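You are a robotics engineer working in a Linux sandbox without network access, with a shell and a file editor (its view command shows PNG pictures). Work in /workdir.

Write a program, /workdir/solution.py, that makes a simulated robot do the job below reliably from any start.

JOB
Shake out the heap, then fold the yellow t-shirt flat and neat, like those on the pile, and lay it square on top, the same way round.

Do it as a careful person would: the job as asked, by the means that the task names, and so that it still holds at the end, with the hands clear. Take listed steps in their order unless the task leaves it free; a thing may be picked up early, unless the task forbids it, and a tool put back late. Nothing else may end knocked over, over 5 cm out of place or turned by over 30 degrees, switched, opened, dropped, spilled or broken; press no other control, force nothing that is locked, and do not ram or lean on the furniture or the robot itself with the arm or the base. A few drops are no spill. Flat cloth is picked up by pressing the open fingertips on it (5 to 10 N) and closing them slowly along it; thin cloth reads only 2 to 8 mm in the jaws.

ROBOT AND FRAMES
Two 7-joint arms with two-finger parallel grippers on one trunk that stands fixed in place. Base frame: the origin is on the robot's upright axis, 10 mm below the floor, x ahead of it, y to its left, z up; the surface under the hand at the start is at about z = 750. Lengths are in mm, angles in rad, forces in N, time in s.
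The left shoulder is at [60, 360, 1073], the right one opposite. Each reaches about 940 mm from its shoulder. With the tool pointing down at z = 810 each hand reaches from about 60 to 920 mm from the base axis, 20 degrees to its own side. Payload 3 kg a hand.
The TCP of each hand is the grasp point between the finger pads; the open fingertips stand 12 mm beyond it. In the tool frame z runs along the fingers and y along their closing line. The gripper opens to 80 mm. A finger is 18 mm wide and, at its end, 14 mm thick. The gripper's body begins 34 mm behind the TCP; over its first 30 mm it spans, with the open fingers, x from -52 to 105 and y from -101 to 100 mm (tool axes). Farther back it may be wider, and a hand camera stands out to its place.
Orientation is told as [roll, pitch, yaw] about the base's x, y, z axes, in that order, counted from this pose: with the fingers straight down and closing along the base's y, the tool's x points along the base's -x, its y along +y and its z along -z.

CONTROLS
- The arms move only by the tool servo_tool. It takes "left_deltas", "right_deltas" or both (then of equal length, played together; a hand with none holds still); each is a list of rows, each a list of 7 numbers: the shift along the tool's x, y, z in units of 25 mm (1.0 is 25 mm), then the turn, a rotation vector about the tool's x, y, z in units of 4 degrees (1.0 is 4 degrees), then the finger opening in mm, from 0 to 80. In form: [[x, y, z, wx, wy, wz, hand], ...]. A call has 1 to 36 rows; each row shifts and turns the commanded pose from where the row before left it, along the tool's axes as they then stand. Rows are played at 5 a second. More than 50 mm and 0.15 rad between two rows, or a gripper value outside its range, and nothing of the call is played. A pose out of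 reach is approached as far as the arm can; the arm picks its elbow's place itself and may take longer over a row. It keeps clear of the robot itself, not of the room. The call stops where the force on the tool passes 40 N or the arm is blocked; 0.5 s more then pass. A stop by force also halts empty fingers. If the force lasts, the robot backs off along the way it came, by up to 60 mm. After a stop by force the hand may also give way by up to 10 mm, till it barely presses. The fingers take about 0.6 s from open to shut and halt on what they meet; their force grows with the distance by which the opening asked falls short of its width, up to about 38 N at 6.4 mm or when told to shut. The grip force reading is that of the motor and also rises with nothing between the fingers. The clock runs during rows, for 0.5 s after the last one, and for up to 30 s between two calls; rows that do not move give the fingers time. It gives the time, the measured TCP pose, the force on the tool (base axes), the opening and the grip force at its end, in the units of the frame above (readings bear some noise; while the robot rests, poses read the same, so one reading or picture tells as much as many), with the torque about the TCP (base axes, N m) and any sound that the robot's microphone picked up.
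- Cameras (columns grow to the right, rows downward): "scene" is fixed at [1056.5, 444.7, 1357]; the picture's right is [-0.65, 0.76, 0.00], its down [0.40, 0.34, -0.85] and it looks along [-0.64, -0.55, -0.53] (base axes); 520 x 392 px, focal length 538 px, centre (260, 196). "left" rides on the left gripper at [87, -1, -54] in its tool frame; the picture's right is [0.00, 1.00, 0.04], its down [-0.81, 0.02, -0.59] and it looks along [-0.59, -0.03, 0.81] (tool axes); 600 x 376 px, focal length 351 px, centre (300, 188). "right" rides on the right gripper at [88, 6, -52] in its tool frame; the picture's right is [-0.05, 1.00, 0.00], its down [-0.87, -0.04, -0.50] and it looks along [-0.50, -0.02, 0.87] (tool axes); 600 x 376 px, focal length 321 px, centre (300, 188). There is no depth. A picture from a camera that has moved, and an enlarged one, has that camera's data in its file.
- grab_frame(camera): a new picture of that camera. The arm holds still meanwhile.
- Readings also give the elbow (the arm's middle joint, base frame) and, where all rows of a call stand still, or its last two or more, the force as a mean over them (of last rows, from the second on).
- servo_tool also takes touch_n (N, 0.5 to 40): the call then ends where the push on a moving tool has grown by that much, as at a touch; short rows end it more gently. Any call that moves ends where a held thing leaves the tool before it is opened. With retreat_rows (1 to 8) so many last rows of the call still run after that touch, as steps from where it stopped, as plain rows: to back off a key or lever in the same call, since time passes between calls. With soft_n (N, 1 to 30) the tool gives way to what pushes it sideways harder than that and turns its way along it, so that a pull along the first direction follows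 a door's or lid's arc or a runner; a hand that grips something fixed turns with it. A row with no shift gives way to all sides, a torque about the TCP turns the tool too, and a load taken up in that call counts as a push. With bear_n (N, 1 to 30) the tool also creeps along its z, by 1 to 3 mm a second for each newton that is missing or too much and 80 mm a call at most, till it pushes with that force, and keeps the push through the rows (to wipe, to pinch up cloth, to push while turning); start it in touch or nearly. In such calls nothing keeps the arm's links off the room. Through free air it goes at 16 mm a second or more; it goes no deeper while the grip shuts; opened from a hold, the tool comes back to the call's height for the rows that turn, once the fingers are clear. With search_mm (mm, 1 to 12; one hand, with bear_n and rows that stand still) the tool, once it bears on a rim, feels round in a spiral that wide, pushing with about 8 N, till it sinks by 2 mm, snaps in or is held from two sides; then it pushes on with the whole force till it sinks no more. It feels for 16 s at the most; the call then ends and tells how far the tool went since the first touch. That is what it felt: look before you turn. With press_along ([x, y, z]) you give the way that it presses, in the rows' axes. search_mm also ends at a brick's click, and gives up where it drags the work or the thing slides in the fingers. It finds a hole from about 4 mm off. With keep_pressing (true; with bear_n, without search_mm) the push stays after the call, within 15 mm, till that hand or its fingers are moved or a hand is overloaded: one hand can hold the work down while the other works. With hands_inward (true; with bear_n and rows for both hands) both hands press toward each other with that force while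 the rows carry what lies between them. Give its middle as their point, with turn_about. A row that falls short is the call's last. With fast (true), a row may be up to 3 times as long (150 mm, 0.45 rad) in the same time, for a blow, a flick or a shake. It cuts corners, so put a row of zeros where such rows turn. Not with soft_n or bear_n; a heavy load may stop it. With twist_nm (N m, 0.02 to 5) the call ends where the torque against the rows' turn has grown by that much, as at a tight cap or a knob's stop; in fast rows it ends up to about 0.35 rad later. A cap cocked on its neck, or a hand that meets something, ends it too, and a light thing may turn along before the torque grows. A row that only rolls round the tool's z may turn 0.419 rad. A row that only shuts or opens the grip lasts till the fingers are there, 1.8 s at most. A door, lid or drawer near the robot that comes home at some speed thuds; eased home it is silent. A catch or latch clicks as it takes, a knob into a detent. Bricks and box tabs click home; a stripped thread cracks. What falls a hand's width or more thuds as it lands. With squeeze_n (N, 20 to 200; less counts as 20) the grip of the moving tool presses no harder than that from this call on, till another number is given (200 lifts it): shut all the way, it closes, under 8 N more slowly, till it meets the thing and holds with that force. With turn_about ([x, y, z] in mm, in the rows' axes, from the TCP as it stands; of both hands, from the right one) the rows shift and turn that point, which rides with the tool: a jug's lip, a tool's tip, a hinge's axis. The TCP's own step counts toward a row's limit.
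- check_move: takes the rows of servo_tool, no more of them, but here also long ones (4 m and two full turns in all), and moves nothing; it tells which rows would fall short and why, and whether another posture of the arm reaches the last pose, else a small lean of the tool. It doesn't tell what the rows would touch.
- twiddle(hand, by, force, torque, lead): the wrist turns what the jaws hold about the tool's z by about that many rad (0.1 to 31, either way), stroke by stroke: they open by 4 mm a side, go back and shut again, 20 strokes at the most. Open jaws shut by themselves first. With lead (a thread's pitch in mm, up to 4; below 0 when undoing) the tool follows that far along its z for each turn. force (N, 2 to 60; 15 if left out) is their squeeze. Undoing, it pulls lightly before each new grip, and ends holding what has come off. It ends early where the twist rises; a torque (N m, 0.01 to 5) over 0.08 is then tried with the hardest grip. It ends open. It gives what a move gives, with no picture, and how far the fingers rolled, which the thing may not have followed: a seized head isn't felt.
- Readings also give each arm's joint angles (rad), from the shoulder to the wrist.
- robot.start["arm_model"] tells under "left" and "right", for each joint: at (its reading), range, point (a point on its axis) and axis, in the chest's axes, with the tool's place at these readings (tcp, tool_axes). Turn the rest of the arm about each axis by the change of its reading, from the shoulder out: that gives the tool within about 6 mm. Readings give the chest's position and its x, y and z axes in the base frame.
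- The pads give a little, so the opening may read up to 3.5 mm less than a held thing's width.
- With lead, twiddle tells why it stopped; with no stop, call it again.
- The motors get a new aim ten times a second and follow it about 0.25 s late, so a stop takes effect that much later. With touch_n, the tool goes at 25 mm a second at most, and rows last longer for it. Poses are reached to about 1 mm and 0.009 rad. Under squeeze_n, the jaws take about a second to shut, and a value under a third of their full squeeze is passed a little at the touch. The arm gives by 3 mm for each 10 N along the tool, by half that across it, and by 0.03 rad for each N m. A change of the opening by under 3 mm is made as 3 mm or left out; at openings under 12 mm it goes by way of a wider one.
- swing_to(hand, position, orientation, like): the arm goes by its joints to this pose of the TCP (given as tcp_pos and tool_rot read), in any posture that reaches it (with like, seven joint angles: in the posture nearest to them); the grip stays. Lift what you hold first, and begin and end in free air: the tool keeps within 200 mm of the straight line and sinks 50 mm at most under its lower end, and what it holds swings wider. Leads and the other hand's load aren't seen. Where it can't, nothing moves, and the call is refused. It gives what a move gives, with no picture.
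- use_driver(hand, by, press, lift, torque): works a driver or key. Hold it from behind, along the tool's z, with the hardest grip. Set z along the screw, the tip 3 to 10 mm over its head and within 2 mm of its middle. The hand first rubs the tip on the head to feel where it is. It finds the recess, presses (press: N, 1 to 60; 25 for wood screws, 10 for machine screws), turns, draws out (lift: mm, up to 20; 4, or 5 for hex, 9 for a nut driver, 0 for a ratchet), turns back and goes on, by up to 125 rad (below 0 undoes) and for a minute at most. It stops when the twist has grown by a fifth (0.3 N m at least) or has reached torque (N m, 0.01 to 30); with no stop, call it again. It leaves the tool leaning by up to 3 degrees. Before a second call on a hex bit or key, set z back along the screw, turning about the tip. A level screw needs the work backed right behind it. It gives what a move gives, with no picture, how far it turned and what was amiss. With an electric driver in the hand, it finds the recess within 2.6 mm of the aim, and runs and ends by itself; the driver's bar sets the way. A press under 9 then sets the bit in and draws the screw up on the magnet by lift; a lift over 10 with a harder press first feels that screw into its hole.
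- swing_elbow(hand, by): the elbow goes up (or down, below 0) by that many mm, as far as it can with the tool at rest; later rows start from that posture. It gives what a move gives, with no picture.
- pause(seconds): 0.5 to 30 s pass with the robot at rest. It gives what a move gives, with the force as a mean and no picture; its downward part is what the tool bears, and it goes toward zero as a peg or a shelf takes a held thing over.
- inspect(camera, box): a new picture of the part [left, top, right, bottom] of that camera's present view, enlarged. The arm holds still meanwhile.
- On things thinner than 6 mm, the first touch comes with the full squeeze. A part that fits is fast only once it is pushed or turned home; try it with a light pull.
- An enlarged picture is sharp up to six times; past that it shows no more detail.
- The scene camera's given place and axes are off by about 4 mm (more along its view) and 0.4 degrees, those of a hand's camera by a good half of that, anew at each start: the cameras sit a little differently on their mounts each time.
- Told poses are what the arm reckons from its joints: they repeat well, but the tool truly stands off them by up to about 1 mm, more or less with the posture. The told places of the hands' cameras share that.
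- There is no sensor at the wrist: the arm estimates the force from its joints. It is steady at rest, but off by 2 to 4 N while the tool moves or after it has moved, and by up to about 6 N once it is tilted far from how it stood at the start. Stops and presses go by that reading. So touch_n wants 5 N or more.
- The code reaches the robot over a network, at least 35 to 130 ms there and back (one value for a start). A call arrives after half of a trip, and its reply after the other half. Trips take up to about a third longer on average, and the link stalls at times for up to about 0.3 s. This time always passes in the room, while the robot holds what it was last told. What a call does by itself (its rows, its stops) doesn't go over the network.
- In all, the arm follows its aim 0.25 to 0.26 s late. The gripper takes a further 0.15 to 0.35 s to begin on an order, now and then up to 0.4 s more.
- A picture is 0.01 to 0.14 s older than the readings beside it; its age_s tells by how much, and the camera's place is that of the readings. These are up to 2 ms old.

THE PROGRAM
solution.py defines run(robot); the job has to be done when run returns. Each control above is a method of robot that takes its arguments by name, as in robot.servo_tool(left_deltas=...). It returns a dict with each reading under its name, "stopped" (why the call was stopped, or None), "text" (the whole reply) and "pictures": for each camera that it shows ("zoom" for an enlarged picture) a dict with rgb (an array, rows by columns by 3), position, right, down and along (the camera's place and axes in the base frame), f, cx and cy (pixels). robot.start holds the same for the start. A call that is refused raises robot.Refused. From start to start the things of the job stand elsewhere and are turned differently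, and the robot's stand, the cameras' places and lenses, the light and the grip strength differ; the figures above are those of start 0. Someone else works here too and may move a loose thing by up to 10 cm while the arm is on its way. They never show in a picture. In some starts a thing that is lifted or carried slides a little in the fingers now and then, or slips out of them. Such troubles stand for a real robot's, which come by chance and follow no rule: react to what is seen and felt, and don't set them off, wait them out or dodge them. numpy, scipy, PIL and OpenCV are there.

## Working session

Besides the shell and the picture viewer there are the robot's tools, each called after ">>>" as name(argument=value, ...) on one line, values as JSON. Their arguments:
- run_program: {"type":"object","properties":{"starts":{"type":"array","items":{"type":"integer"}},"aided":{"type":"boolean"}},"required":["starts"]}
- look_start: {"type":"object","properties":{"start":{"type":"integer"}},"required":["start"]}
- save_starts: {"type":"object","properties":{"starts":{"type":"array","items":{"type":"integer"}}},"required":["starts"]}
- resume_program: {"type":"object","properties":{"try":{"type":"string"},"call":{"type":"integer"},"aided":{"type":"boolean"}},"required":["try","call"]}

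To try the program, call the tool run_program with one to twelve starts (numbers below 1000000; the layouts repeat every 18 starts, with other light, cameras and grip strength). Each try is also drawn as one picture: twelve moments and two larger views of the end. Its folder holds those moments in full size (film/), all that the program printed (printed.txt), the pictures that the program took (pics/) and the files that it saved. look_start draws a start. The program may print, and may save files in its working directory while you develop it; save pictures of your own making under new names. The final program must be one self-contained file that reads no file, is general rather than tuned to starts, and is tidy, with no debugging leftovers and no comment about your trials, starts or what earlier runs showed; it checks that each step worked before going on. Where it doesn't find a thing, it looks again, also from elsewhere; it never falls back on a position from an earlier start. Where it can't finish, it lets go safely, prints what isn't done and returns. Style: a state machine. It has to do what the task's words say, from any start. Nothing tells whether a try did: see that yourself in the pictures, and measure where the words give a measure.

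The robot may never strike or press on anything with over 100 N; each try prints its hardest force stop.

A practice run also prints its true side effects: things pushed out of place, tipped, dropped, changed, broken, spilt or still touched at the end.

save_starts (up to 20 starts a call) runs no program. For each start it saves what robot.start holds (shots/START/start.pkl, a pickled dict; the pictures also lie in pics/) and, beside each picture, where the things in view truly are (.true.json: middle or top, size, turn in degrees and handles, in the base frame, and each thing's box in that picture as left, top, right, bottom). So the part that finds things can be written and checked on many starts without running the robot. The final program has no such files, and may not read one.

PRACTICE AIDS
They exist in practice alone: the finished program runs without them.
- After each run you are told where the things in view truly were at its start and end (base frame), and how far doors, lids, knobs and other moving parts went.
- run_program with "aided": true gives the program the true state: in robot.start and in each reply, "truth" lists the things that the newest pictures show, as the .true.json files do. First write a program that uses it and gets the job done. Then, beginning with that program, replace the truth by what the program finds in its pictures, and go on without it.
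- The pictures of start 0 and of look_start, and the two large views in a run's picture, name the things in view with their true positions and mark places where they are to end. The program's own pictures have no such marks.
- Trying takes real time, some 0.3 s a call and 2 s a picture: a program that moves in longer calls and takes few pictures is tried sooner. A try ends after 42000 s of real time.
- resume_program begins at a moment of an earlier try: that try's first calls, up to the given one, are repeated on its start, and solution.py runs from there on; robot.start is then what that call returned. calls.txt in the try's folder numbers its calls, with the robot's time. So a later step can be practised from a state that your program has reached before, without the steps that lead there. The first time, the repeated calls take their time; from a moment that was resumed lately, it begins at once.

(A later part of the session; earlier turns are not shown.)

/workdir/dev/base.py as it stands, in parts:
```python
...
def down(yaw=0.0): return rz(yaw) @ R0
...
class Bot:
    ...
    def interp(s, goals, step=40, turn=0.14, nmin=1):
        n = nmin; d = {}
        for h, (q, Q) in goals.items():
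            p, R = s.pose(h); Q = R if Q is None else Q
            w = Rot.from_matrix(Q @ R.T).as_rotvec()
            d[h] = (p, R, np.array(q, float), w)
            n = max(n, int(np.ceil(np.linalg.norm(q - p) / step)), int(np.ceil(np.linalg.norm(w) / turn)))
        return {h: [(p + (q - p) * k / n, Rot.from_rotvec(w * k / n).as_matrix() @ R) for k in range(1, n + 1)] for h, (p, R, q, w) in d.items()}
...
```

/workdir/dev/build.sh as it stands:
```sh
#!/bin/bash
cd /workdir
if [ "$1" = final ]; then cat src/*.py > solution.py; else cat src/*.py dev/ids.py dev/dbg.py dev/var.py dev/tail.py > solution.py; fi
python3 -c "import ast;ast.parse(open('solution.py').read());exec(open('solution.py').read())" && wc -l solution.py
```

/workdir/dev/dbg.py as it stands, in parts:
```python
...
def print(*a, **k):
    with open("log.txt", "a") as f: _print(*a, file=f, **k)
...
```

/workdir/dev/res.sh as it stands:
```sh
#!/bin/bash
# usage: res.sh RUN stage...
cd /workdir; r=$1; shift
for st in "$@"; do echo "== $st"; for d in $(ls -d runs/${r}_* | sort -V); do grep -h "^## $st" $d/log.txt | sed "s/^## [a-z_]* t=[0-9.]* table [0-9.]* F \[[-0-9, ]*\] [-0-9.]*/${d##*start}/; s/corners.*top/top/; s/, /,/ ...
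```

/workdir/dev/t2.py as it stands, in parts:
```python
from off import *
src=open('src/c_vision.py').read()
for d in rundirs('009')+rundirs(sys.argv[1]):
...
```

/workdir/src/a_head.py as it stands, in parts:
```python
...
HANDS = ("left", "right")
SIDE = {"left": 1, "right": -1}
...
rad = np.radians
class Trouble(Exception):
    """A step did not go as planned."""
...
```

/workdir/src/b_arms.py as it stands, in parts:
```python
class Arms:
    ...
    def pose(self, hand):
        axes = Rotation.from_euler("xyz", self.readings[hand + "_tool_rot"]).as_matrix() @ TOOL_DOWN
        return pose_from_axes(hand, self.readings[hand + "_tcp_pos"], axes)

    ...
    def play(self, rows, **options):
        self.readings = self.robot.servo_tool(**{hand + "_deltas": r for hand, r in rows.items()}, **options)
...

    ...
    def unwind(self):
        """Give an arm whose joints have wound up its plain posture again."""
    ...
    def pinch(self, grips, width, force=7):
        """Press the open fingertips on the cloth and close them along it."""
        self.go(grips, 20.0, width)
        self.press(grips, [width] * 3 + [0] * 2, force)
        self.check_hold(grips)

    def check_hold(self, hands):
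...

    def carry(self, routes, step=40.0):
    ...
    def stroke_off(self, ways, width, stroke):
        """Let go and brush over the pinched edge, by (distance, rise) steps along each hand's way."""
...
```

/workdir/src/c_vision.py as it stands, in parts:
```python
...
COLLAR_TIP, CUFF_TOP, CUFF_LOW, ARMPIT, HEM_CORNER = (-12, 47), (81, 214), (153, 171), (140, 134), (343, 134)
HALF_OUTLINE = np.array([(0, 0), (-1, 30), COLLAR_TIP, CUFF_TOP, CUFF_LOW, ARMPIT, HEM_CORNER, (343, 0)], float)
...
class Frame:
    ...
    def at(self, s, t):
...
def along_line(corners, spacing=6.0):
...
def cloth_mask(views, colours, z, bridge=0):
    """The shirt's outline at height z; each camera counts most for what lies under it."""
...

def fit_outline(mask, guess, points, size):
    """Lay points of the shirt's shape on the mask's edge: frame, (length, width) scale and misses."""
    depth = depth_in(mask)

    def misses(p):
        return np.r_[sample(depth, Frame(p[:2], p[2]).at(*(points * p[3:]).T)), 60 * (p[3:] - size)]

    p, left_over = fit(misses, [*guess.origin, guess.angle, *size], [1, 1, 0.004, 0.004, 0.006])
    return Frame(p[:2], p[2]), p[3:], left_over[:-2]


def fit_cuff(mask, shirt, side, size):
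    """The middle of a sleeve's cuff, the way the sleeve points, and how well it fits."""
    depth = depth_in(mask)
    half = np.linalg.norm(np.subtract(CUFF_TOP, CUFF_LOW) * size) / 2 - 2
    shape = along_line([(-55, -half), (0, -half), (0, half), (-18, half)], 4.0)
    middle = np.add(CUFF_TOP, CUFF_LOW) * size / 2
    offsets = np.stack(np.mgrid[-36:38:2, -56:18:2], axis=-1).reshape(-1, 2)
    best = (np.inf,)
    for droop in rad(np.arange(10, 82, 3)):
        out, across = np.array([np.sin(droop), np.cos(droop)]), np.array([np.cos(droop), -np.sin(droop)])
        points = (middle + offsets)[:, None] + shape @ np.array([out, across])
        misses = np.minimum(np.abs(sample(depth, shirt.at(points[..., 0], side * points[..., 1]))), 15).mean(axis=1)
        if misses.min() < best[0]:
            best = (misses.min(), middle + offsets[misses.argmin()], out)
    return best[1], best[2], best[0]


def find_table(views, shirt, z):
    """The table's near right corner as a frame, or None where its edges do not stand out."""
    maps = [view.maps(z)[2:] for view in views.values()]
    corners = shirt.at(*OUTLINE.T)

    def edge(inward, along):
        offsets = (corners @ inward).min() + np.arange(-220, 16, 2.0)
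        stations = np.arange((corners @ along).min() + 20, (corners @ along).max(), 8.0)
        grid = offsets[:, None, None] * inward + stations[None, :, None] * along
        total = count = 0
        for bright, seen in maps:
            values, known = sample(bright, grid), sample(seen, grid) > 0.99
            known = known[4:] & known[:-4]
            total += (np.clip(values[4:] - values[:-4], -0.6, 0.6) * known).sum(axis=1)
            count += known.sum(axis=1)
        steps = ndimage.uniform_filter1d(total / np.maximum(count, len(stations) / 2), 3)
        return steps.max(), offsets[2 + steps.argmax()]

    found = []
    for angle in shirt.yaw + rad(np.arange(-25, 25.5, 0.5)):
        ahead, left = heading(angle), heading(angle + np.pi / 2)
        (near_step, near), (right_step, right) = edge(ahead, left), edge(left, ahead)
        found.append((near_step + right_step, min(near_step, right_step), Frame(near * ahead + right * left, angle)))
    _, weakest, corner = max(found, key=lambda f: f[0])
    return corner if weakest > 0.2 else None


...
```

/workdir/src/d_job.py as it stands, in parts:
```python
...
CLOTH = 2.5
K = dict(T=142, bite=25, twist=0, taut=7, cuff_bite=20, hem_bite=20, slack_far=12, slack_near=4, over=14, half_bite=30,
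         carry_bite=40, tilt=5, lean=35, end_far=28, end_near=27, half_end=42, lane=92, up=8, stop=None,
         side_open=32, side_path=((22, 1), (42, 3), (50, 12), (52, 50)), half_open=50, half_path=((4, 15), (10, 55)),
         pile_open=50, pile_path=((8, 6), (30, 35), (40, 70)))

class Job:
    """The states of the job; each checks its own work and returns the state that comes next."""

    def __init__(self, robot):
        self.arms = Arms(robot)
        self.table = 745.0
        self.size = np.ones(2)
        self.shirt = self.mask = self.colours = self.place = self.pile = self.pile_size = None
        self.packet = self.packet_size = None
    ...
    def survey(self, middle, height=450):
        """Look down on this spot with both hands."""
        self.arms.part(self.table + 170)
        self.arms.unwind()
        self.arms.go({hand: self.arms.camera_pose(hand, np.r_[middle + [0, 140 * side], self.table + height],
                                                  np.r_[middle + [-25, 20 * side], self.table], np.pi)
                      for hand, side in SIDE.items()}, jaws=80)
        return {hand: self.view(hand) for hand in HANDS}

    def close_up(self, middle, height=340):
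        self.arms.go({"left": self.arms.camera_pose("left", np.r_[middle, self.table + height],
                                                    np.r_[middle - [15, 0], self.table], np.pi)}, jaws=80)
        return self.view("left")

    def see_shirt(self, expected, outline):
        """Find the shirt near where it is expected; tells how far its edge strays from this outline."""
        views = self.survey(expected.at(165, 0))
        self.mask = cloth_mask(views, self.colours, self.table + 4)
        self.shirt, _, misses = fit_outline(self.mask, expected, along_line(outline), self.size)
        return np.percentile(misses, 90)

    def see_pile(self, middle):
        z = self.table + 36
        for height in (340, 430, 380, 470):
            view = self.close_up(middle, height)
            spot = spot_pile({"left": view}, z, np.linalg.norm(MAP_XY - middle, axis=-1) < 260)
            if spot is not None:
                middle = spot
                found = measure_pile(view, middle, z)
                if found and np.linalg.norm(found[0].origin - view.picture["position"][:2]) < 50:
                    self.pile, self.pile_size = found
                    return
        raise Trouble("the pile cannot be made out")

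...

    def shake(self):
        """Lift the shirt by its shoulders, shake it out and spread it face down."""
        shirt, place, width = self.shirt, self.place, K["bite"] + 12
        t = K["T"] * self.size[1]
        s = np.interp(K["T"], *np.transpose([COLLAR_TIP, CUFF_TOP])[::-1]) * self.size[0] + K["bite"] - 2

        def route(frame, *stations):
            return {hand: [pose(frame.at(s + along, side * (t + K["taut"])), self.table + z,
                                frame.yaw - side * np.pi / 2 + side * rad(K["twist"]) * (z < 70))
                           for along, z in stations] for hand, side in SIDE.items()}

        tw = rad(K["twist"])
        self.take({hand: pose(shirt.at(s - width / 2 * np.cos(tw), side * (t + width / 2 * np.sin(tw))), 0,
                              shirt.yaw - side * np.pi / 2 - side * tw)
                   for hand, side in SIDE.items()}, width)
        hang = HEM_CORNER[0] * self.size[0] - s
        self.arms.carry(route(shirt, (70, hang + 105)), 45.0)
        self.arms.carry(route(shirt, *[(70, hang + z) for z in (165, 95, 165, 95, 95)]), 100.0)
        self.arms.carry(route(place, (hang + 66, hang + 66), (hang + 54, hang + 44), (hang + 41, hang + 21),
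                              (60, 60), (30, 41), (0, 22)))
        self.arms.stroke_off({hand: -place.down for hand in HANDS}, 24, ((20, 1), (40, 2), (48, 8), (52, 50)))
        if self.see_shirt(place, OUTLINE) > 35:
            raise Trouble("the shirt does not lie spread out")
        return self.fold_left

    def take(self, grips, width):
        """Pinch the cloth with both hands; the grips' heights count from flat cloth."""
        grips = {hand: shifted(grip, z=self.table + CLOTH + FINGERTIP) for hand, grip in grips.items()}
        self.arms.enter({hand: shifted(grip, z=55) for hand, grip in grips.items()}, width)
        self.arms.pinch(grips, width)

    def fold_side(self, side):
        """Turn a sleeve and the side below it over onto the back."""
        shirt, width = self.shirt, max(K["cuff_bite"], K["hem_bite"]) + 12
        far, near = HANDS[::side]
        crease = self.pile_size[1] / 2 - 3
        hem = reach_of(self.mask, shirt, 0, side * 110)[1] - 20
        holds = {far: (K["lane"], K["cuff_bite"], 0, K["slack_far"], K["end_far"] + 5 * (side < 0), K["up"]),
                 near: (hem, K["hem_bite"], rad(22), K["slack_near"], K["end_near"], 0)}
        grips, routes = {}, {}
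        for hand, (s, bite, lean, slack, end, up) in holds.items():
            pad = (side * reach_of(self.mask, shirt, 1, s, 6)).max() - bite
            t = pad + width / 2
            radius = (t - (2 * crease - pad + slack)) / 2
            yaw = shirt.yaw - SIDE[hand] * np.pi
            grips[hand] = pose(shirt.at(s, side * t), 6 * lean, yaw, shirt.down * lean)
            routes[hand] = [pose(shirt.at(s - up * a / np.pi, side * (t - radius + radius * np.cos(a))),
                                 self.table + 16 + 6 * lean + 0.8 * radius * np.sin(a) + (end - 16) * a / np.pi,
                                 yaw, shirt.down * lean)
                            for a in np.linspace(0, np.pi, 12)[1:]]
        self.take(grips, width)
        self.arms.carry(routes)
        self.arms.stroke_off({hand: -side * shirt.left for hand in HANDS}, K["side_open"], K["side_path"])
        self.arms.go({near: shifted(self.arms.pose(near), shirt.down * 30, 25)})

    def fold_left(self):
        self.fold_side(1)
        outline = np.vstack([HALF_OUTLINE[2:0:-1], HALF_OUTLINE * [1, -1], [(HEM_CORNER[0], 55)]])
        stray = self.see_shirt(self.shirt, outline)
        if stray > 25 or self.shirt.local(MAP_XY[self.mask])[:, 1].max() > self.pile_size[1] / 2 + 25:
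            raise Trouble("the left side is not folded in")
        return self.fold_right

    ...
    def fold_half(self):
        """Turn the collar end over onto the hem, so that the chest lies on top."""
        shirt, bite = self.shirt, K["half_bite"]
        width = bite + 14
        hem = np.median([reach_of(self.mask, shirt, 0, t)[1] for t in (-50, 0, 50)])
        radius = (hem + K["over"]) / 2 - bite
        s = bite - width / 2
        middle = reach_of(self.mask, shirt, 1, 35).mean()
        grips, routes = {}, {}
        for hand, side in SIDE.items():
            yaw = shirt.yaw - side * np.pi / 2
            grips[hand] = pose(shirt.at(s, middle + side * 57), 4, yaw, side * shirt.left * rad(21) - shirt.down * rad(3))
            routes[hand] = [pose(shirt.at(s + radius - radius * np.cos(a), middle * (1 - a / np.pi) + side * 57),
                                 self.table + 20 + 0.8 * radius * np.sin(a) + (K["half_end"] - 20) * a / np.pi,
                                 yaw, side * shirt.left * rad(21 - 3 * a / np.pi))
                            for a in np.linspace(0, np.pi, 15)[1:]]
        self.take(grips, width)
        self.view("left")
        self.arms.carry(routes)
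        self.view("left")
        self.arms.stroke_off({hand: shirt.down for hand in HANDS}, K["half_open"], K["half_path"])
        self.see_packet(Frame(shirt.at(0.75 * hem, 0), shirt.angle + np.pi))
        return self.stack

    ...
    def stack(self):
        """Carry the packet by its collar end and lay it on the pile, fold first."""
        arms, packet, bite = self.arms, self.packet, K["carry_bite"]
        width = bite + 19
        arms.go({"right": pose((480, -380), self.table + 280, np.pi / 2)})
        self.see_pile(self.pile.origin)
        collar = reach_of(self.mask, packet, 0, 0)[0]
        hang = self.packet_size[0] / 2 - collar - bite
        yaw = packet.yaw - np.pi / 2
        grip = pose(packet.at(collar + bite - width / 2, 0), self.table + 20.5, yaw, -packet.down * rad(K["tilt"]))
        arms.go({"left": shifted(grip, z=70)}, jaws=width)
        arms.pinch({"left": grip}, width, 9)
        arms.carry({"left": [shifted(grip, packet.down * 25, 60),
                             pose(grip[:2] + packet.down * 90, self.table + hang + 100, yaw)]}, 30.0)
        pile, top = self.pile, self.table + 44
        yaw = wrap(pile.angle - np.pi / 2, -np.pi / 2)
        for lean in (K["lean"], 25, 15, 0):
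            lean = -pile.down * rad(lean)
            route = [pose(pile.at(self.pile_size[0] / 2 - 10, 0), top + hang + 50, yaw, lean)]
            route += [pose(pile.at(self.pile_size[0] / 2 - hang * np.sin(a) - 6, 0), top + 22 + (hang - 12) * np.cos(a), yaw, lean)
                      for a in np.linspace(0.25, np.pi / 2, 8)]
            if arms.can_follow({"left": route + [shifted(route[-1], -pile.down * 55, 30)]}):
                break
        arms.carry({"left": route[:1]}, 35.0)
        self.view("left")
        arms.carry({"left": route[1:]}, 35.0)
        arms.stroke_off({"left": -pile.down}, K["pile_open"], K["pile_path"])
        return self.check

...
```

>>> run_program(starts=[1,2,3,4,5,6,7,8,15,101,119,137], aided=true)

```text
start 1: the program ran to its end; ended at 99 s after 58 calls; force stops 0; side effects: none; picture: runs/012_start1/film.png
truly, at the start (base frame, mm): yellow t-shirt middle [677.0, 28.0, 736.0], its own corners (two of the hem, then the upper outer ends) [[817.0, -150.0, 736.0], [888.0, 110.0, 738.0], [647.0, 253.0, 737.0], [537.0, -151.0, 737.0]], the middle of its top edge [522.0, 70.0, 735.0], 100% lying open; folded blue t-shirt middle [748.0, 481.0, 770.0]; folded green t-shirt middle [740.0, 477.0, 751.0]; linen board middle [741.0, 478.0, 738.0], turned 64.0 degrees
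truly, at the end (base frame, mm): yellow t-shirt middle [543.0, 16.0, 748.0], its own corners (two of the hem, then the upper outer ends) [[487.0, 7.0, 742.0], [497.0, 50.0, 741.0], [503.0, -21.0, 755.0], [502.0, 57.0, 743.0]], the middle of its top edge [453.0, 17.0, 733.0], 27% lying open
wall 628

start 2: the program ran to its end; ended at 73 s after 41 calls; force stops 0; side effects: child tee is still touched; picture: runs/012_start2/film.png
truly, at the start (base frame, mm): yellow t-shirt middle [678.0, 6.0, 750.0], its own corners (two of the hem, then the upper outer ends) [[892.0, -68.0, 750.0], [811.0, 189.0, 752.0], [531.0, 179.0, 751.0], [657.0, -219.0, 751.0]], the middle of its top edge [524.0, -42.0, 749.0], 100% lying open; folded blue t-shirt middle [619.0, 399.0, 784.0]; folded green t-shirt middle [619.0, 390.0, 765.0]; linen board middle [619.0, 391.0, 752.0], turned 132.0 degrees
truly, at the end (base frame, mm): yellow t-shirt middle [654.0, 8.0, 755.0], its own corners (two of the hem, then the upper outer ends) [[483.0, -23.0, 762.0], [481.0, 26.0, 768.0], [749.0, -22.0, 760.0], [734.0, 63.0, 759.0]], the middle of its top edge [808.0, 26.0, 749.0], 53% lying open; folded green t-shirt middle [619.0, 390.0, 765.0]; linen board middle [619.0, 391.0, 752.0], turned 132.0 degrees; folded blue t-shirt middle [619.0, 399.0, 784.0]
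TROUBLE fold_right the left hand fell short by 52 mm
wall 465

start 3: the program ran to its end; ended at 80 s after 46 calls; force stops 0; side effects: none; picture: runs/012_start3/film.png
truly, at the start (base frame, mm): yellow t-shirt middle [556.0, 27.0, 734.0], its own corners (two of the hem, then the upper outer ends) [[769.0, -51.0, 734.0], [692.0, 207.0, 736.0], [413.0, 203.0, 735.0], [531.0, -198.0, 735.0]], the middle of its top edge [402.0, -19.0, 733.0], 100% lying open; linen board middle [503.0, 395.0, 736.0], turned 119.0 degrees
truly, at the end (base frame, mm): yellow t-shirt middle [603.0, 21.0, 740.0], its own corners (two of the hem, then the upper outer ends) [[432.0, -2.0, 742.0], [438.0, 40.0, 747.0], [651.0, 23.0, 748.0], [651.0, 49.0, 762.0]], the middle of its top edge [717.0, 20.0, 752.0], 46% lying open; folded blue t-shirt middle [505.0, 402.0, 768.0]; folded green t-shirt middle [504.0, 394.0, 749.0]; linen board middle [503.0, 395.0, 736.0], turned 119.0 degrees
TROUBLE fold_right the right side is not folded in
wall 454

start 4: the program ran to its end; ended at 110 s after 57 calls; force stops 0; side effects: none; picture: runs/012_start4/film.png
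truly, at the start (base frame, mm): yellow t-shirt middle [632.0, 6.0, 739.0], its own corners (two of the hem, then the upper outer ends) [[850.0, -57.0, 739.0], [756.0, 196.0, 741.0], [477.0, 172.0, 740.0], [622.0, -220.0, 740.0]], the middle of its top edge [481.0, -49.0, 738.0], 100% lying open; folded blue t-shirt middle [488.0, 354.0, 773.0]; folded green t-shirt middle [485.0, 346.0, 754.0]; linen board middle [485.0, 347.0, 741.0], turned 108.0 degrees
truly, at the end (base frame, mm): yellow t-shirt middle [517.0, -8.0, 750.0], its own corners (two of the hem, then the upper outer ends) [[458.0, -35.0, 747.0], [466.0, 24.0, 745.0], [500.0, -20.0, 753.0], [492.0, -32.0, 745.0]], the middle of its top edge [427.0, -22.0, 740.0], 29% lying open; folded blue t-shirt middle [488.0, 354.0, 773.0]; folded green t-shirt middle [485.0, 346.0, 754.0]; linen board middle [485.0, 347.0, 741.0], turned 108.0 degrees
wall 755

start 5: the program ran to its end; ended at 103 s after 58 calls; force stops 0; side effects: none; picture: runs/012_start5/film.png
truly, at the start (base frame, mm): yellow t-shirt middle [619.0, 15.0, 749.0], its own corners (two of the hem, then the upper outer ends) [[783.0, -142.0, 749.0], [817.0, 125.0, 751.0], [559.0, 234.0, 750.0], [506.0, -181.0, 750.0]], the middle of its top edge [460.0, 36.0, 749.0], 100% lying open; folded blue t-shirt middle [664.0, 372.0, 784.0]; folded green t-shirt middle [656.0, 371.0, 764.0]; linen board middle [656.0, 372.0, 751.0], turned 48.0 degrees
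truly, at the end (base frame, mm): yellow t-shirt middle [509.0, -20.0, 761.0], its own corners (two of the hem, then the upper outer ends) [[464.0, -38.0, 756.0], [469.0, 12.0, 757.0], [483.0, -38.0, 768.0], [461.0, -2.0, 760.0]], the middle of its top edge [422.0, -37.0, 749.0], 30% lying open
wall 637

start 6: the program ran to its end; ended at 99 s after 57 calls; force stops 0; side effects: none; picture: runs/012_start6/film.png
truly, at the start (base frame, mm): yellow t-shirt middle [688.0, 3.0, 752.0], its own corners (two of the hem, then the upper outer ends) [[861.0, -142.0, 752.0], [877.0, 126.0, 755.0], [612.0, 217.0, 753.0], [588.0, -201.0, 753.0]], the middle of its top edge [527.0, 12.0, 752.0], 100% lying open; folded blue t-shirt middle [646.0, 403.0, 787.0]; folded green t-shirt middle [638.0, 400.0, 767.0]; linen board middle [639.0, 401.0, 754.0], turned 58.0 degrees
truly, at the end (base frame, mm): yellow t-shirt middle [545.0, -15.0, 766.0], its own corners (two of the hem, then the upper outer ends) [[488.0, -23.0, 760.0], [488.0, 4.0, 759.0], [519.0, -64.0, 770.0], [491.0, 33.0, 761.0]], the middle of its top edge [463.0, -26.0, 764.0], 25% lying open
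wall 619

start 7: the program ran to its end; ended at 101 s after 57 calls; force stops 0; side effects: none; picture: runs/012_start7/film.png
truly, at the start (base frame, mm): yellow t-shirt middle [651.0, 13.0, 746.0], its own corners (two of the hem, then the upper outer ends) [[833.0, -122.0, 745.0], [833.0, 147.0, 748.0], [563.0, 222.0, 746.0], [563.0, -196.0, 746.0]], the middle of its top edge [490.0, 13.0, 745.0], 100% lying open; folded blue t-shirt middle [673.0, 436.0, 780.0]; folded green t-shirt middle [665.0, 436.0, 761.0]; linen board middle [666.0, 436.0, 747.0], turned 44.0 degrees
truly, at the end (base frame, mm): yellow t-shirt middle [529.0, -5.0, 755.0], its own corners (two of the hem, then the upper outer ends) [[482.0, -17.0, 752.0], [492.0, 35.0, 753.0], [491.0, -44.0, 758.0], [478.0, 27.0, 755.0]], the middle of its top edge [446.0, -35.0, 728.0], 29% lying open
wall 695

start 8: the program ran to its end; ended at 103 s after 57 calls; force stops 0; side effects: none; picture: runs/012_start8/film.png
truly, at the start (base frame, mm): yellow t-shirt middle [662.0, 51.0, 750.0], its own corners (two of the hem, then the upper outer ends) [[864.0, -52.0, 749.0], [820.0, 213.0, 752.0], [543.0, 241.0, 755.0], [611.0, -170.0, 751.0]], the middle of its top edge [504.0, 24.0, 749.0], 100% lying open; folded blue t-shirt middle [582.0, 400.0, 784.0]; folded green t-shirt middle [583.0, 391.0, 765.0]; linen board middle [582.0, 392.0, 751.0], turned 134.0 degrees
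truly, at the end (base frame, mm): yellow t-shirt middle [542.0, 14.0, 763.0], its own corners (two of the hem, then the upper outer ends) [[481.0, 8.0, 761.0], [487.0, 37.0, 757.0], [524.0, -4.0, 764.0], [514.0, -24.0, 756.0]], the middle of its top edge [481.0, 17.0, 786.0], 24% lying open; folded blue t-shirt middle [582.0, 400.0, 784.0]; folded green t-shirt middle [583.0, 391.0, 765.0]
wall 721

start 15: the program ran to its end; ended at 96 s after 57 calls; force stops 0; side effects: none; picture: runs/012_start15/film.png
truly, at the start (base frame, mm): yellow t-shirt middle [531.0, 8.0, 741.0], its own corners (two of the hem, then the upper outer ends) [[691.0, -152.0, 741.0], [731.0, 114.0, 743.0], [475.0, 227.0, 742.0], [414.0, -186.0, 742.0]], the middle of its top edge [372.0, 31.0, 740.0], 100% lying open; folded blue t-shirt middle [630.0, 333.0, 775.0]; folded green t-shirt middle [624.0, 326.0, 756.0]; linen board middle [625.0, 327.0, 743.0], turned 87.0 degrees
truly, at the end (base frame, mm): yellow t-shirt middle [519.0, -17.0, 753.0], its own corners (two of the hem, then the upper outer ends) [[456.0, -27.0, 748.0], [465.0, 21.0, 749.0], [485.0, -55.0, 755.0], [474.0, 21.0, 750.0]], the middle of its top edge [430.0, -26.0, 752.0], 29% lying open; folded blue t-shirt middle [630.0, 333.0, 775.0]; folded green t-shirt middle [624.0, 327.0, 756.0]; linen board middle [625.0, 328.0, 743.0], turned 87.0 degrees
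wall 600

start 101: the program ran to its end; ended at 89 s after 57 calls; force stops 0; side effects: none; picture: runs/012_start101/film.png
truly, at the start (base frame, mm): yellow t-shirt middle [512.0, -13.0, 745.0], its own corners (two of the hem, then the upper outer ends) [[683.0, -161.0, 745.0], [704.0, 107.0, 748.0], [441.0, 202.0, 746.0], [408.0, -214.0, 746.0]], the middle of its top edge [352.0, 0.0, 745.0], 100% lying open; folded blue t-shirt middle [501.0, 416.0, 780.0]; folded green t-shirt middle [494.0, 411.0, 761.0]; linen board middle [495.0, 412.0, 747.0], turned 80.0 degrees
truly, at the end (base frame, mm): yellow t-shirt middle [490.0, -4.0, 760.0], its own corners (two of the hem, then the upper outer ends) [[452.0, -57.0, 751.0], [453.0, 21.0, 750.0], [440.0, -10.0, 758.0], [413.0, -47.0, 754.0]], the middle of its top edge [463.0, 7.0, 764.0], 26% lying open; folded blue t-shirt middle [501.0, 416.0, 780.0]
wall 634

start 119: the program ran to its end; ended at 95 s after 57 calls; force stops 0; side effects: none; picture: runs/012_start119/film.png
truly, at the start (base frame, mm): yellow t-shirt middle [512.0, -13.0, 745.0], its own corners (two of the hem, then the upper outer ends) [[683.0, -162.0, 745.0], [704.0, 107.0, 748.0], [441.0, 202.0, 746.0], [408.0, -215.0, 746.0]], the middle of its top edge [352.0, 0.0, 745.0], 100% lying open; folded blue t-shirt middle [501.0, 416.0, 780.0]; folded green t-shirt middle [494.0, 411.0, 761.0]; linen board middle [495.0, 412.0, 747.0], turned 80.0 degrees
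truly, at the end (base frame, mm): yellow t-shirt middle [503.0, -5.0, 757.0], its own corners (two of the hem, then the upper outer ends) [[449.0, -17.0, 752.0], [449.0, 23.0, 755.0], [472.0, -45.0, 765.0], [487.0, -64.0, 752.0]], the middle of its top edge [411.0, -2.0, 746.0], 27% lying open; folded blue t-shirt middle [501.0, 416.0, 780.0]
wall 637

start 137: the program ran to its end; ended at 96 s after 57 calls; force stops 0; side effects: none; picture: runs/012_start137/film.png
truly, at the start (base frame, mm): yellow t-shirt middle [512.0, -13.0, 745.0], its own corners (two of the hem, then the upper outer ends) [[683.0, -162.0, 745.0], [704.0, 107.0, 748.0], [441.0, 202.0, 746.0], [408.0, -215.0, 746.0]], the middle of its top edge [352.0, 0.0, 745.0], 100% lying open; folded blue t-shirt middle [501.0, 416.0, 780.0]; folded green t-shirt middle [494.0, 411.0, 761.0]; linen board middle [495.0, 412.0, 747.0], turned 80.0 degrees
truly, at the end (base frame, mm): yellow t-shirt middle [513.0, -1.0, 758.0], its own corners (two of the hem, then the upper outer ends) [[458.0, -2.0, 751.0], [456.0, 21.0, 756.0], [487.0, -44.0, 761.0], [468.0, -6.0, 752.0]], the middle of its top edge [431.0, 5.0, 753.0], 24% lying open
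wall 638
```

```bash
cd /workdir && dev/res.sh 012 fold_right fold_half; W=2000 python3 dev/tops.py 012 240 shake fold_left fold_right fold_half
```

```text
== fold_right
1 edges -72,69 -70,71 -71,71 -72,72 -73,69 | neck -3,-11,0 own 323,-20,14 319,21,15 61,-45,10 68,50,24 top 25
2 edges -121,75 -208,74 -137,73 -136,71 -135,71 | neck 3,-17,1 own 332,-26,14 328,24,20 68,-57,12 72,29,11 top 25
3 ?Trouble('the shirt is not where it should be') | neck 14,-4,20 own 299,-17,10 292,24,15 80,1,16 79,27,30 top 48
4 edges -77,74 -77,79 -79,80 -80,78 -78,75 | neck -5,-12,1 own 322,-33,11 317,26,17 87,-6,7 78,7,22 top 35
5 edges -77,76 -74,75 -73,75 -76,74 -74,73 | neck 0,-5,2 own 318,-33,16 314,22,13 70,-15,7 52,28,22 top 39
6 edges -68,71 -69,69 -68,67 -69,69 -67,67 | neck -4,-6,3 own 324,-7,15 324,17,18 64,-46,10 62,61,21 top 34
7 edges -77,76 -75,77 -75,76 -75,75 -74,72 | neck -6,-12,2 own 323,-23,19 315,31,19 57,-30,11 61,43,17 top 31
8 edges -75,71 -72,72 -71,71 -69,71 -68,65 | neck -5,-2,1 own 322,-18,16 318,20,21 80,-14,21 63,44,10 top 27
15 edges -77,76 -75,75 -75,75 -74,75 -73,72 | neck -2,-6,2 own 324,-20,14 319,25,14 58,-37,8 58,43,19 top 35
101 ?Trouble('the shirt is not where it should be') | neck 44,19,6 own 275,-46,12 270,28,13 47,11,33 71,-43,33 top 55
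119 edges -69,68 -69,70 -70,70 -72,71 -67,71 | neck -4,1,2 own 324,-12,12 326,28,22 67,-51,10 60,55,14 top 26
137 edges -71,71 -69,71 -69,70 -68,67 -61,63 | neck -3,-1,2 own 313,-1,9 319,24,16 59,-48,9 64,54,14 top 26
== fold_half
1 rect 0,0 0.0 size 169,146 over 9 | neck -83,-12,-2 own -48,-18,7 -43,26,6 -28,-43,20 -39,34,8 top 36
4 rect 0,0 0.0 size 164,159 over 8 | neck -80,-20,3 own -49,-32,10 -43,27,8 -7,-16,16 -15,-28,8 top 38
5 rect 0,0 0.0 size 171,155 over 15 | neck -82,-15,2 own -40,-18,9 -33,31,10 -21,-19,21 -41,18,13 top 39
6 rect 0,0 0.0 size 164,138 over 8 | neck -79,-11,15 own -54,-9,11 -52,18,10 -25,-52,21 -48,47,12 top 46
7 rect 0,0 0.0 size 168,154 over 14 | neck -81,-21,-15 own -43,-8,9 -26,42,10 -38,-36,15 -41,36,12 top 34
8 rect 0,0 0.0 size 150,141 over 8 | neck -61,-3,38 own -60,-12,13 -56,17,9 -16,-21,16 -25,-42,8 top 50
15 rect 0,0 0.0 size 170,153 over 7 | neck -83,-15,13 own -57,-15,9 -50,34,10 -27,-41,16 -41,34,11 top 33
101 rect 0,0 0.0 size 137,171 over 10 | neck -33,12,21 own -43,-52,8 -43,26,7 -56,-5,15 -82,-42,11 top 65
119 rect 0,0 0.0 size 169,142 over 7 | neck -84,-2,2 own -45,-16,8 -47,24,12 -22,-43,22 -6,-62,8 top 40
137 rect 0,0 0.0 size 159,137 over 6 | neck -79,1,10 own -52,-4,8 -55,19,13 -20,-44,18 -41,-7,9 top 39
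```

View /workdir/pics/sheet.png

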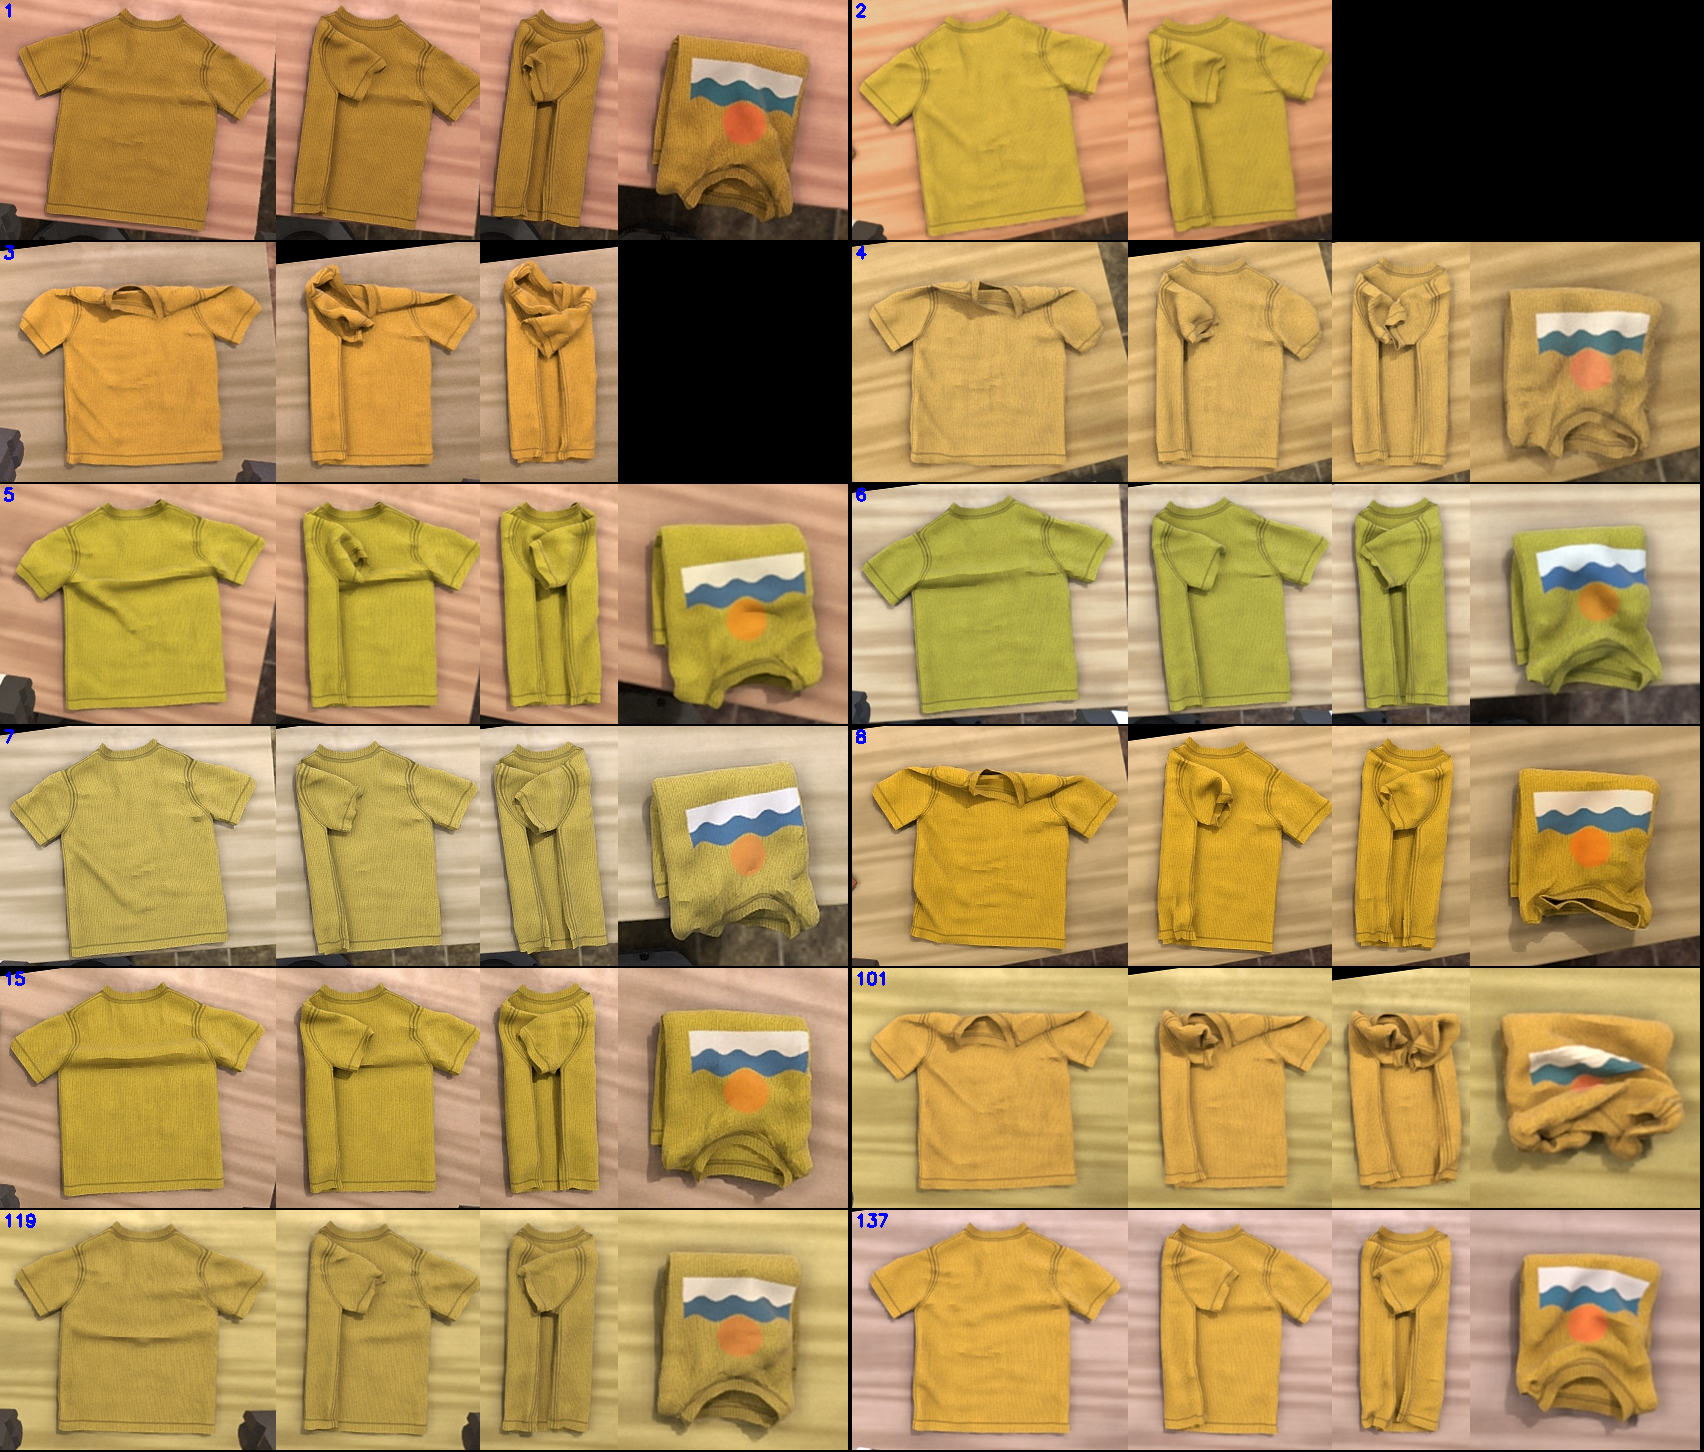

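```bash
cd /workdir && for s in 29 65 101 137 173 209; do grep -h ' pinch ' runs/008_start$s/log.txt | grep -o ' g[0-9.]*' | tr -d '\n'; echo; done; grep -h 'fold_half.*press' runs/012_*/log.txt | grep -o ' [og][0-9.]\+' | tr -d '\n'; echo; dev/res.sh 012 fold_left | cut -d'|' -f1,2 | cut -c1-75;  grep -E '^\[' runs/012_start2/log.txt | tail -1 | cut -c1-420; S="1 6 15 119" W=2000 python3 dev/tops.py 012 260 'fold_half!:left:0' 'fold_half!:left:1'
```

```text
 g44.2 g8.4 g44.2 g43.8 g43.8 g43.9 g27.7 g44.0 g44.9
 g27.2 g27.0 g9.5 g26.8 g27.0 g27.0 g26.8 g6.3 g17.4
 g36.9 g12.4 g37.1 g36.9 g28.7 g28.1 g37.3 g37.0 g26.5
 g38.7 g39.1 g39.0 g38.7 g39.0 g39.0 g39.0 g39.1 g29.5
 g4.7 g27.9 g28.4 g28.0 g22.0 g22.0
 g32.7 g31.2 g32.6 g31.9 g25.2 g24.5
 o3.5 g23 o3.9 g23 o4.7 g37 o4.7 g37 o4.1 g26 o3.6 g25 o2.7 g39 o5.3 g8 o3.1 g23 o4.7 g24 o3.0 g40 o6.5 g7 o4.7 g43 o3.8 g43 o3.1 g25 o5.0 g25 o3.7 g29 o8.1 g6 o6.3 g6 o6.7 g6
== fold_left
1 edges -122,72 -211,74 -138,72 -137,71 -137,68 | neck -2,-8,1 own 332,-140
2 edges -121,75 -208,74 -137,73 -136,71 -135,71 | neck -1,-1,1 own 337,-132
3 edges -139,64 -200,64 -138,64 -135,66 -130,8 | neck 29,-8,18 own 310,-132
4 edges -118,85 -178,91 -123,90 -121,86 -121,85 | neck -3,2,1 own 329,-123,
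5 edges -124,75 -203,73 -135,74 -133,77 -132,76 | neck 5,-5,2 own 330,-133,
6 edges -118,71 -208,71 -137,70 -134,71 -135,68 | neck 0,-5,4 own 335,-138,
7 edges -117,80 -207,80 -138,78 -136,76 -136,73 | neck -5,-7,3 own 330,-140
8 edges -120,71 -203,70 -133,68 -131,68 -132,59 | neck -3,0,1 own 328,-129,
15 edges -123,78 -208,78 -138,77 -137,77 -135,76 | neck 2,-5,4 own 333,-136
101 ?Trouble('the shirt is not where it should be') | neck 46,22,6 own 290,
119 edges -123,62 -210,64 -138,67 -137,69 -136,69 | neck -1,-7,2 own 333,-1
137 edges -129,66 -206,67 -133,65 -132,57 -132,51 | neck 0,-5,2 own 330,-13
[41] fold_right/fold_side/stroke_off  t=72.5 r63 | l [495, -9, 775] Fz0 o31.8 g0 q0.6,0.6,0.1,2.1,-1.1,0.3,-1.3 | r [716, 96, 780] Fz0 o31.8 g0 q0.4,1.5,0.9,0.6,-0.9,1.3,-2.5 NOTE left hand out of reach, approached as far as the arm can: row 3 (row 3: the arm would meet the other arm; short by 11.0 mm and 0.0 rad)
```

View /workdir/pics/sheet.png

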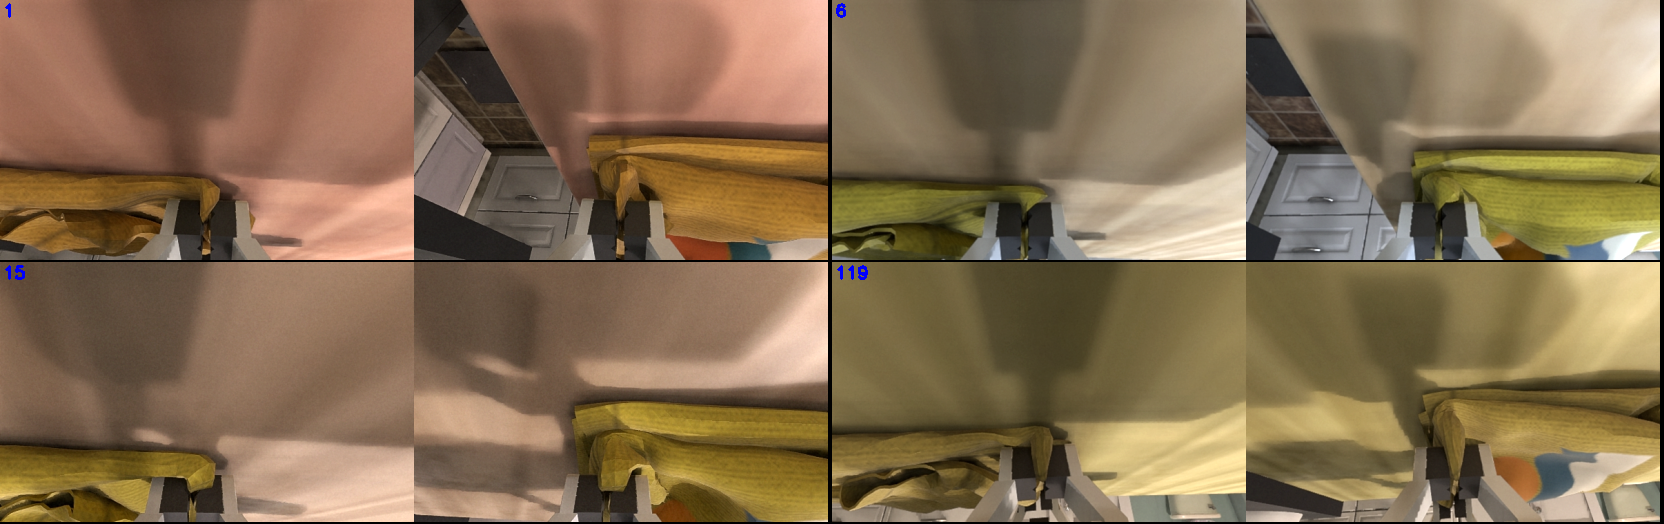

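```bash
cd /workdir && for s in 6 8 137; do grep -hE 'fold_half.*(press|carry)' runs/012_start$s/log.txt | grep -o ' [togr]=\?[0-9.]\+' | tr -d '\n'; echo; done
python3 - <<'E'
s=open('src/d_job.py').read()
a=s.index('K = dict(');b=s.index('class Job')
s=s[:a]+'''K = dict(T=142, bite=23, taut=(-8, -8, 0, 6), cuff_bite=20, hem_bite=20, slack_far=8, slack_near=5, second=9, over=-12, half_bite=30,
         carry_bite=44, tilt=5, lean=35, end_far=28, end_near=27, half_end=42, lane=92, up=8, stop=None, half_taut=3,
         side_open=44, side_path=((8, 10), (20, 50)), half_open=36, half_path=((15, 10), (35, 16), (45, 55)),
         pile_open=50, pile_path=((8, 6), (30, 35), (40, 70)), pile_end=26)


'''+s[b:]
a=s.index('    def shake(self)');b=s.index('    def take(')
s=s[:a]+'''    def shake(self):
        """Lift the shirt by its shoulders, shake it out and spread it face down."""
        shirt, place, width = self.shirt, self.place, K["bite"] + 12
        t = K["T"] * self.size[1]
        s = np.interp(K["T"], *np.transpose([COLLAR_TIP, CUFF_TOP])[::-1]) * self.size[0] + K["bite"] - 2

        def route(frame, *stations):
            return {hand: [pose(frame.at(s + along, side * (t + spread)), self.table + z, frame.yaw - side * np.pi / 2)
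                           for along, z, spread in stations] for hand, side in SIDE.items()}

        self.take({hand: pose(shirt.at(s - width / 2, side * t), 0.5, shirt.yaw - side * np.pi / 2, -shirt.down * rad(2))
                   for hand, side in SIDE.items()}, width)
        hang = HEM_CORNER[0] * self.size[0] - s
        a, b, c, d = K["taut"]
        self.arms.carry(route(shirt, (70, hang + 105, a)), 45.0)
        self.arms.carry(route(shirt, *[(70, hang + z, a) for z in (165, 95, 165, 95, 95)]), 100.0)
        self.arms.carry(route(place, (hang + 66, hang + 66, b), (hang + 54, hang + 44, b), (hang + 41, hang + 21, b),
                              (190, 180, c), (60, 60, d), (30, 41, d), (0, 22, d)))
        self.arms.stroke_off({hand: -place.down for hand in HANDS}, 28, ((15, 2), (30, 6), (40, 50)))
        if self.see_shirt(place, (1, -1)) > 12:
            self.shakes = getattr(self, "shakes", 0) + 1
            if self.shakes < 2:
                return self.shake
            raise Trouble("the shirt does not lie spread out")
        return self.fold_left

'''+s[b:]
a=s.index('    def see_shirt(');b=s.index('    def see_pile(')
s=s[:a]+'''    def see_shirt(self, expected, open_sides):
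        """Find the shirt near where it is expected; tells how far its body's edge strays from its shape."""
        self.mask = cloth_mask(self.survey(expected.at(165, 0)), self.colours, self.table + 4)
        lines = [[COLLAR_TIP, (-1, 30), (0, 0)], [(HEM_CORNER[0], 0), (HEM_CORNER[0], 55)]]
        sides = [[(0, 70), (22, 108)], [(180, HEM_CORNER[1]), HEM_CORNER, (HEM_CORNER[0], 60)]]
        points = np.vstack([along_line(line) * [1, side] for side in (1, -1)
                            for line in lines + sides * (side in open_sides)])
        self.shirt, size, misses = fit_outline(self.mask, expected, points, self.size * [0.975, 0.995], (150, 2000))
        print("## see", size.round(3), np.percentile(misses, [50, 80, 90, 97]).round(1))
        return max(np.percentile(misses, 90), HEM_CORNER[0] * (0.95 * self.size[0] - size[0]))

'''+s[b:]
s=s.replace('''        outline = np.vstack([HALF_OUTLINE[2:0:-1], HALF_OUTLINE * [1, -1], [(HEM_CORNER[0], 55)]])
        stray = self.see_shirt(self.shirt, outline)
''','''        stray = self.see_shirt(self.shirt, (-1,))
''')
s=s.replace('pad + slack)) / 2','pad + slack + K["second"] * (side < 0))) / 2')
s=s.replace('middle * (1 - a / np.pi) + side * 57)','middle * (1 - a / np.pi) + side * (55 + K["half_taut"]))')
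s=s.replace('''        self.see_pile(self.pile.origin)
        collar''','''        self.see_pile(self.pile.origin)
        arms.unwind()
        collar''')
s=s.replace('top + 22 + (hang - 12) * np.cos(a)','top + K["pile_end"] + (hang + 10 - K["pile_end"]) * np.cos(a)')
s=s.replace('''        arms.carry({"left": route[1:]}, 35.0)
''','''        arms.carry({"left": route[1:]}, 35.0)
        self.view("left")
''')
s=s.replace('''z=60)})
        view = self.close_up''','''z=90)})
        self.arms.unwind()
        view = self.close_up''')
s=s.replace('''        self.view("left")
        self.arms.carry(routes)
''','''        self.arms.carry(routes)
''')
open('src/d_job.py','w').write(s)
s=open('src/c_vision.py').read()
s=s.replace('def fit_outline(mask, guess, points, size):','def fit_outline(mask, guess, points, size, firmness=(60, 60)):').replace('60 * (p[3:] - size)','(p[3:] - size) * firmness')
a=s.index('def fit_cuff');b=s.index('def find_table');s=s[:a]+s[b:]
open('src/c_vision.py','w').write(s)
s=open('src/b_arms.py').read()
s=s.replace('''        self.check_hold(grips)
''','''        for squeeze in (200, 50):
            if min(self.readings[hand + "_grip_force"] for hand in grips) < 15:
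                self.play({hand: [[0.0, 0.0, -0.06, 0.0, 0.0, 0.0, 0.0]] for hand in grips}, squeeze_n=squeeze)
        self.check_hold(grips)
''')
open('src/b_arms.py','w').write(s)
E
cat > dev/var.py <<'E'
V1=dict(taut=(-8,6,6,6)); V3=dict(taut=(-2,0,3,6))
P1=dict(pile_open=45,pile_path=((20,2),(40,5),(52,20),(55,62)))
VARIANTS={"all":dict(),
3:dict(V1), 4:dict(V3), 101:dict(), 8:dict(V1,**P1), 1:dict(V3,**P1), 5:dict(lean=15), 119:dict(V3,lean=15), 137:dict(V1,carry_bite=54),
2:dict(), 6:dict(V1,**P1), 7:dict(V3,carry_bite=54), 15:dict(lean=15)}
E
dev/build.sh; python3 dev/mock2.py 0 | tail -2
```

```text
 t=87.2 r40 o3.1 g25 o5.0 g25 t=91.2 r74 o2.9 g25 o4.7 g25
 t=89.1 r105 o6.3 g6 o6.7 g6 t=92.7 r65 o4.1 g39 o3.3 g39
 t=85.1 r92 o2.7 g39 o5.3 g8 t=88.6 r61 o2.6 g38 o4.2 g4
849 solution.py
## check t=88.3 table 750.0 F [626, 383] 283.3 rect [0, 0] 0.2 size [169, 155] over 0 
wall 1
```

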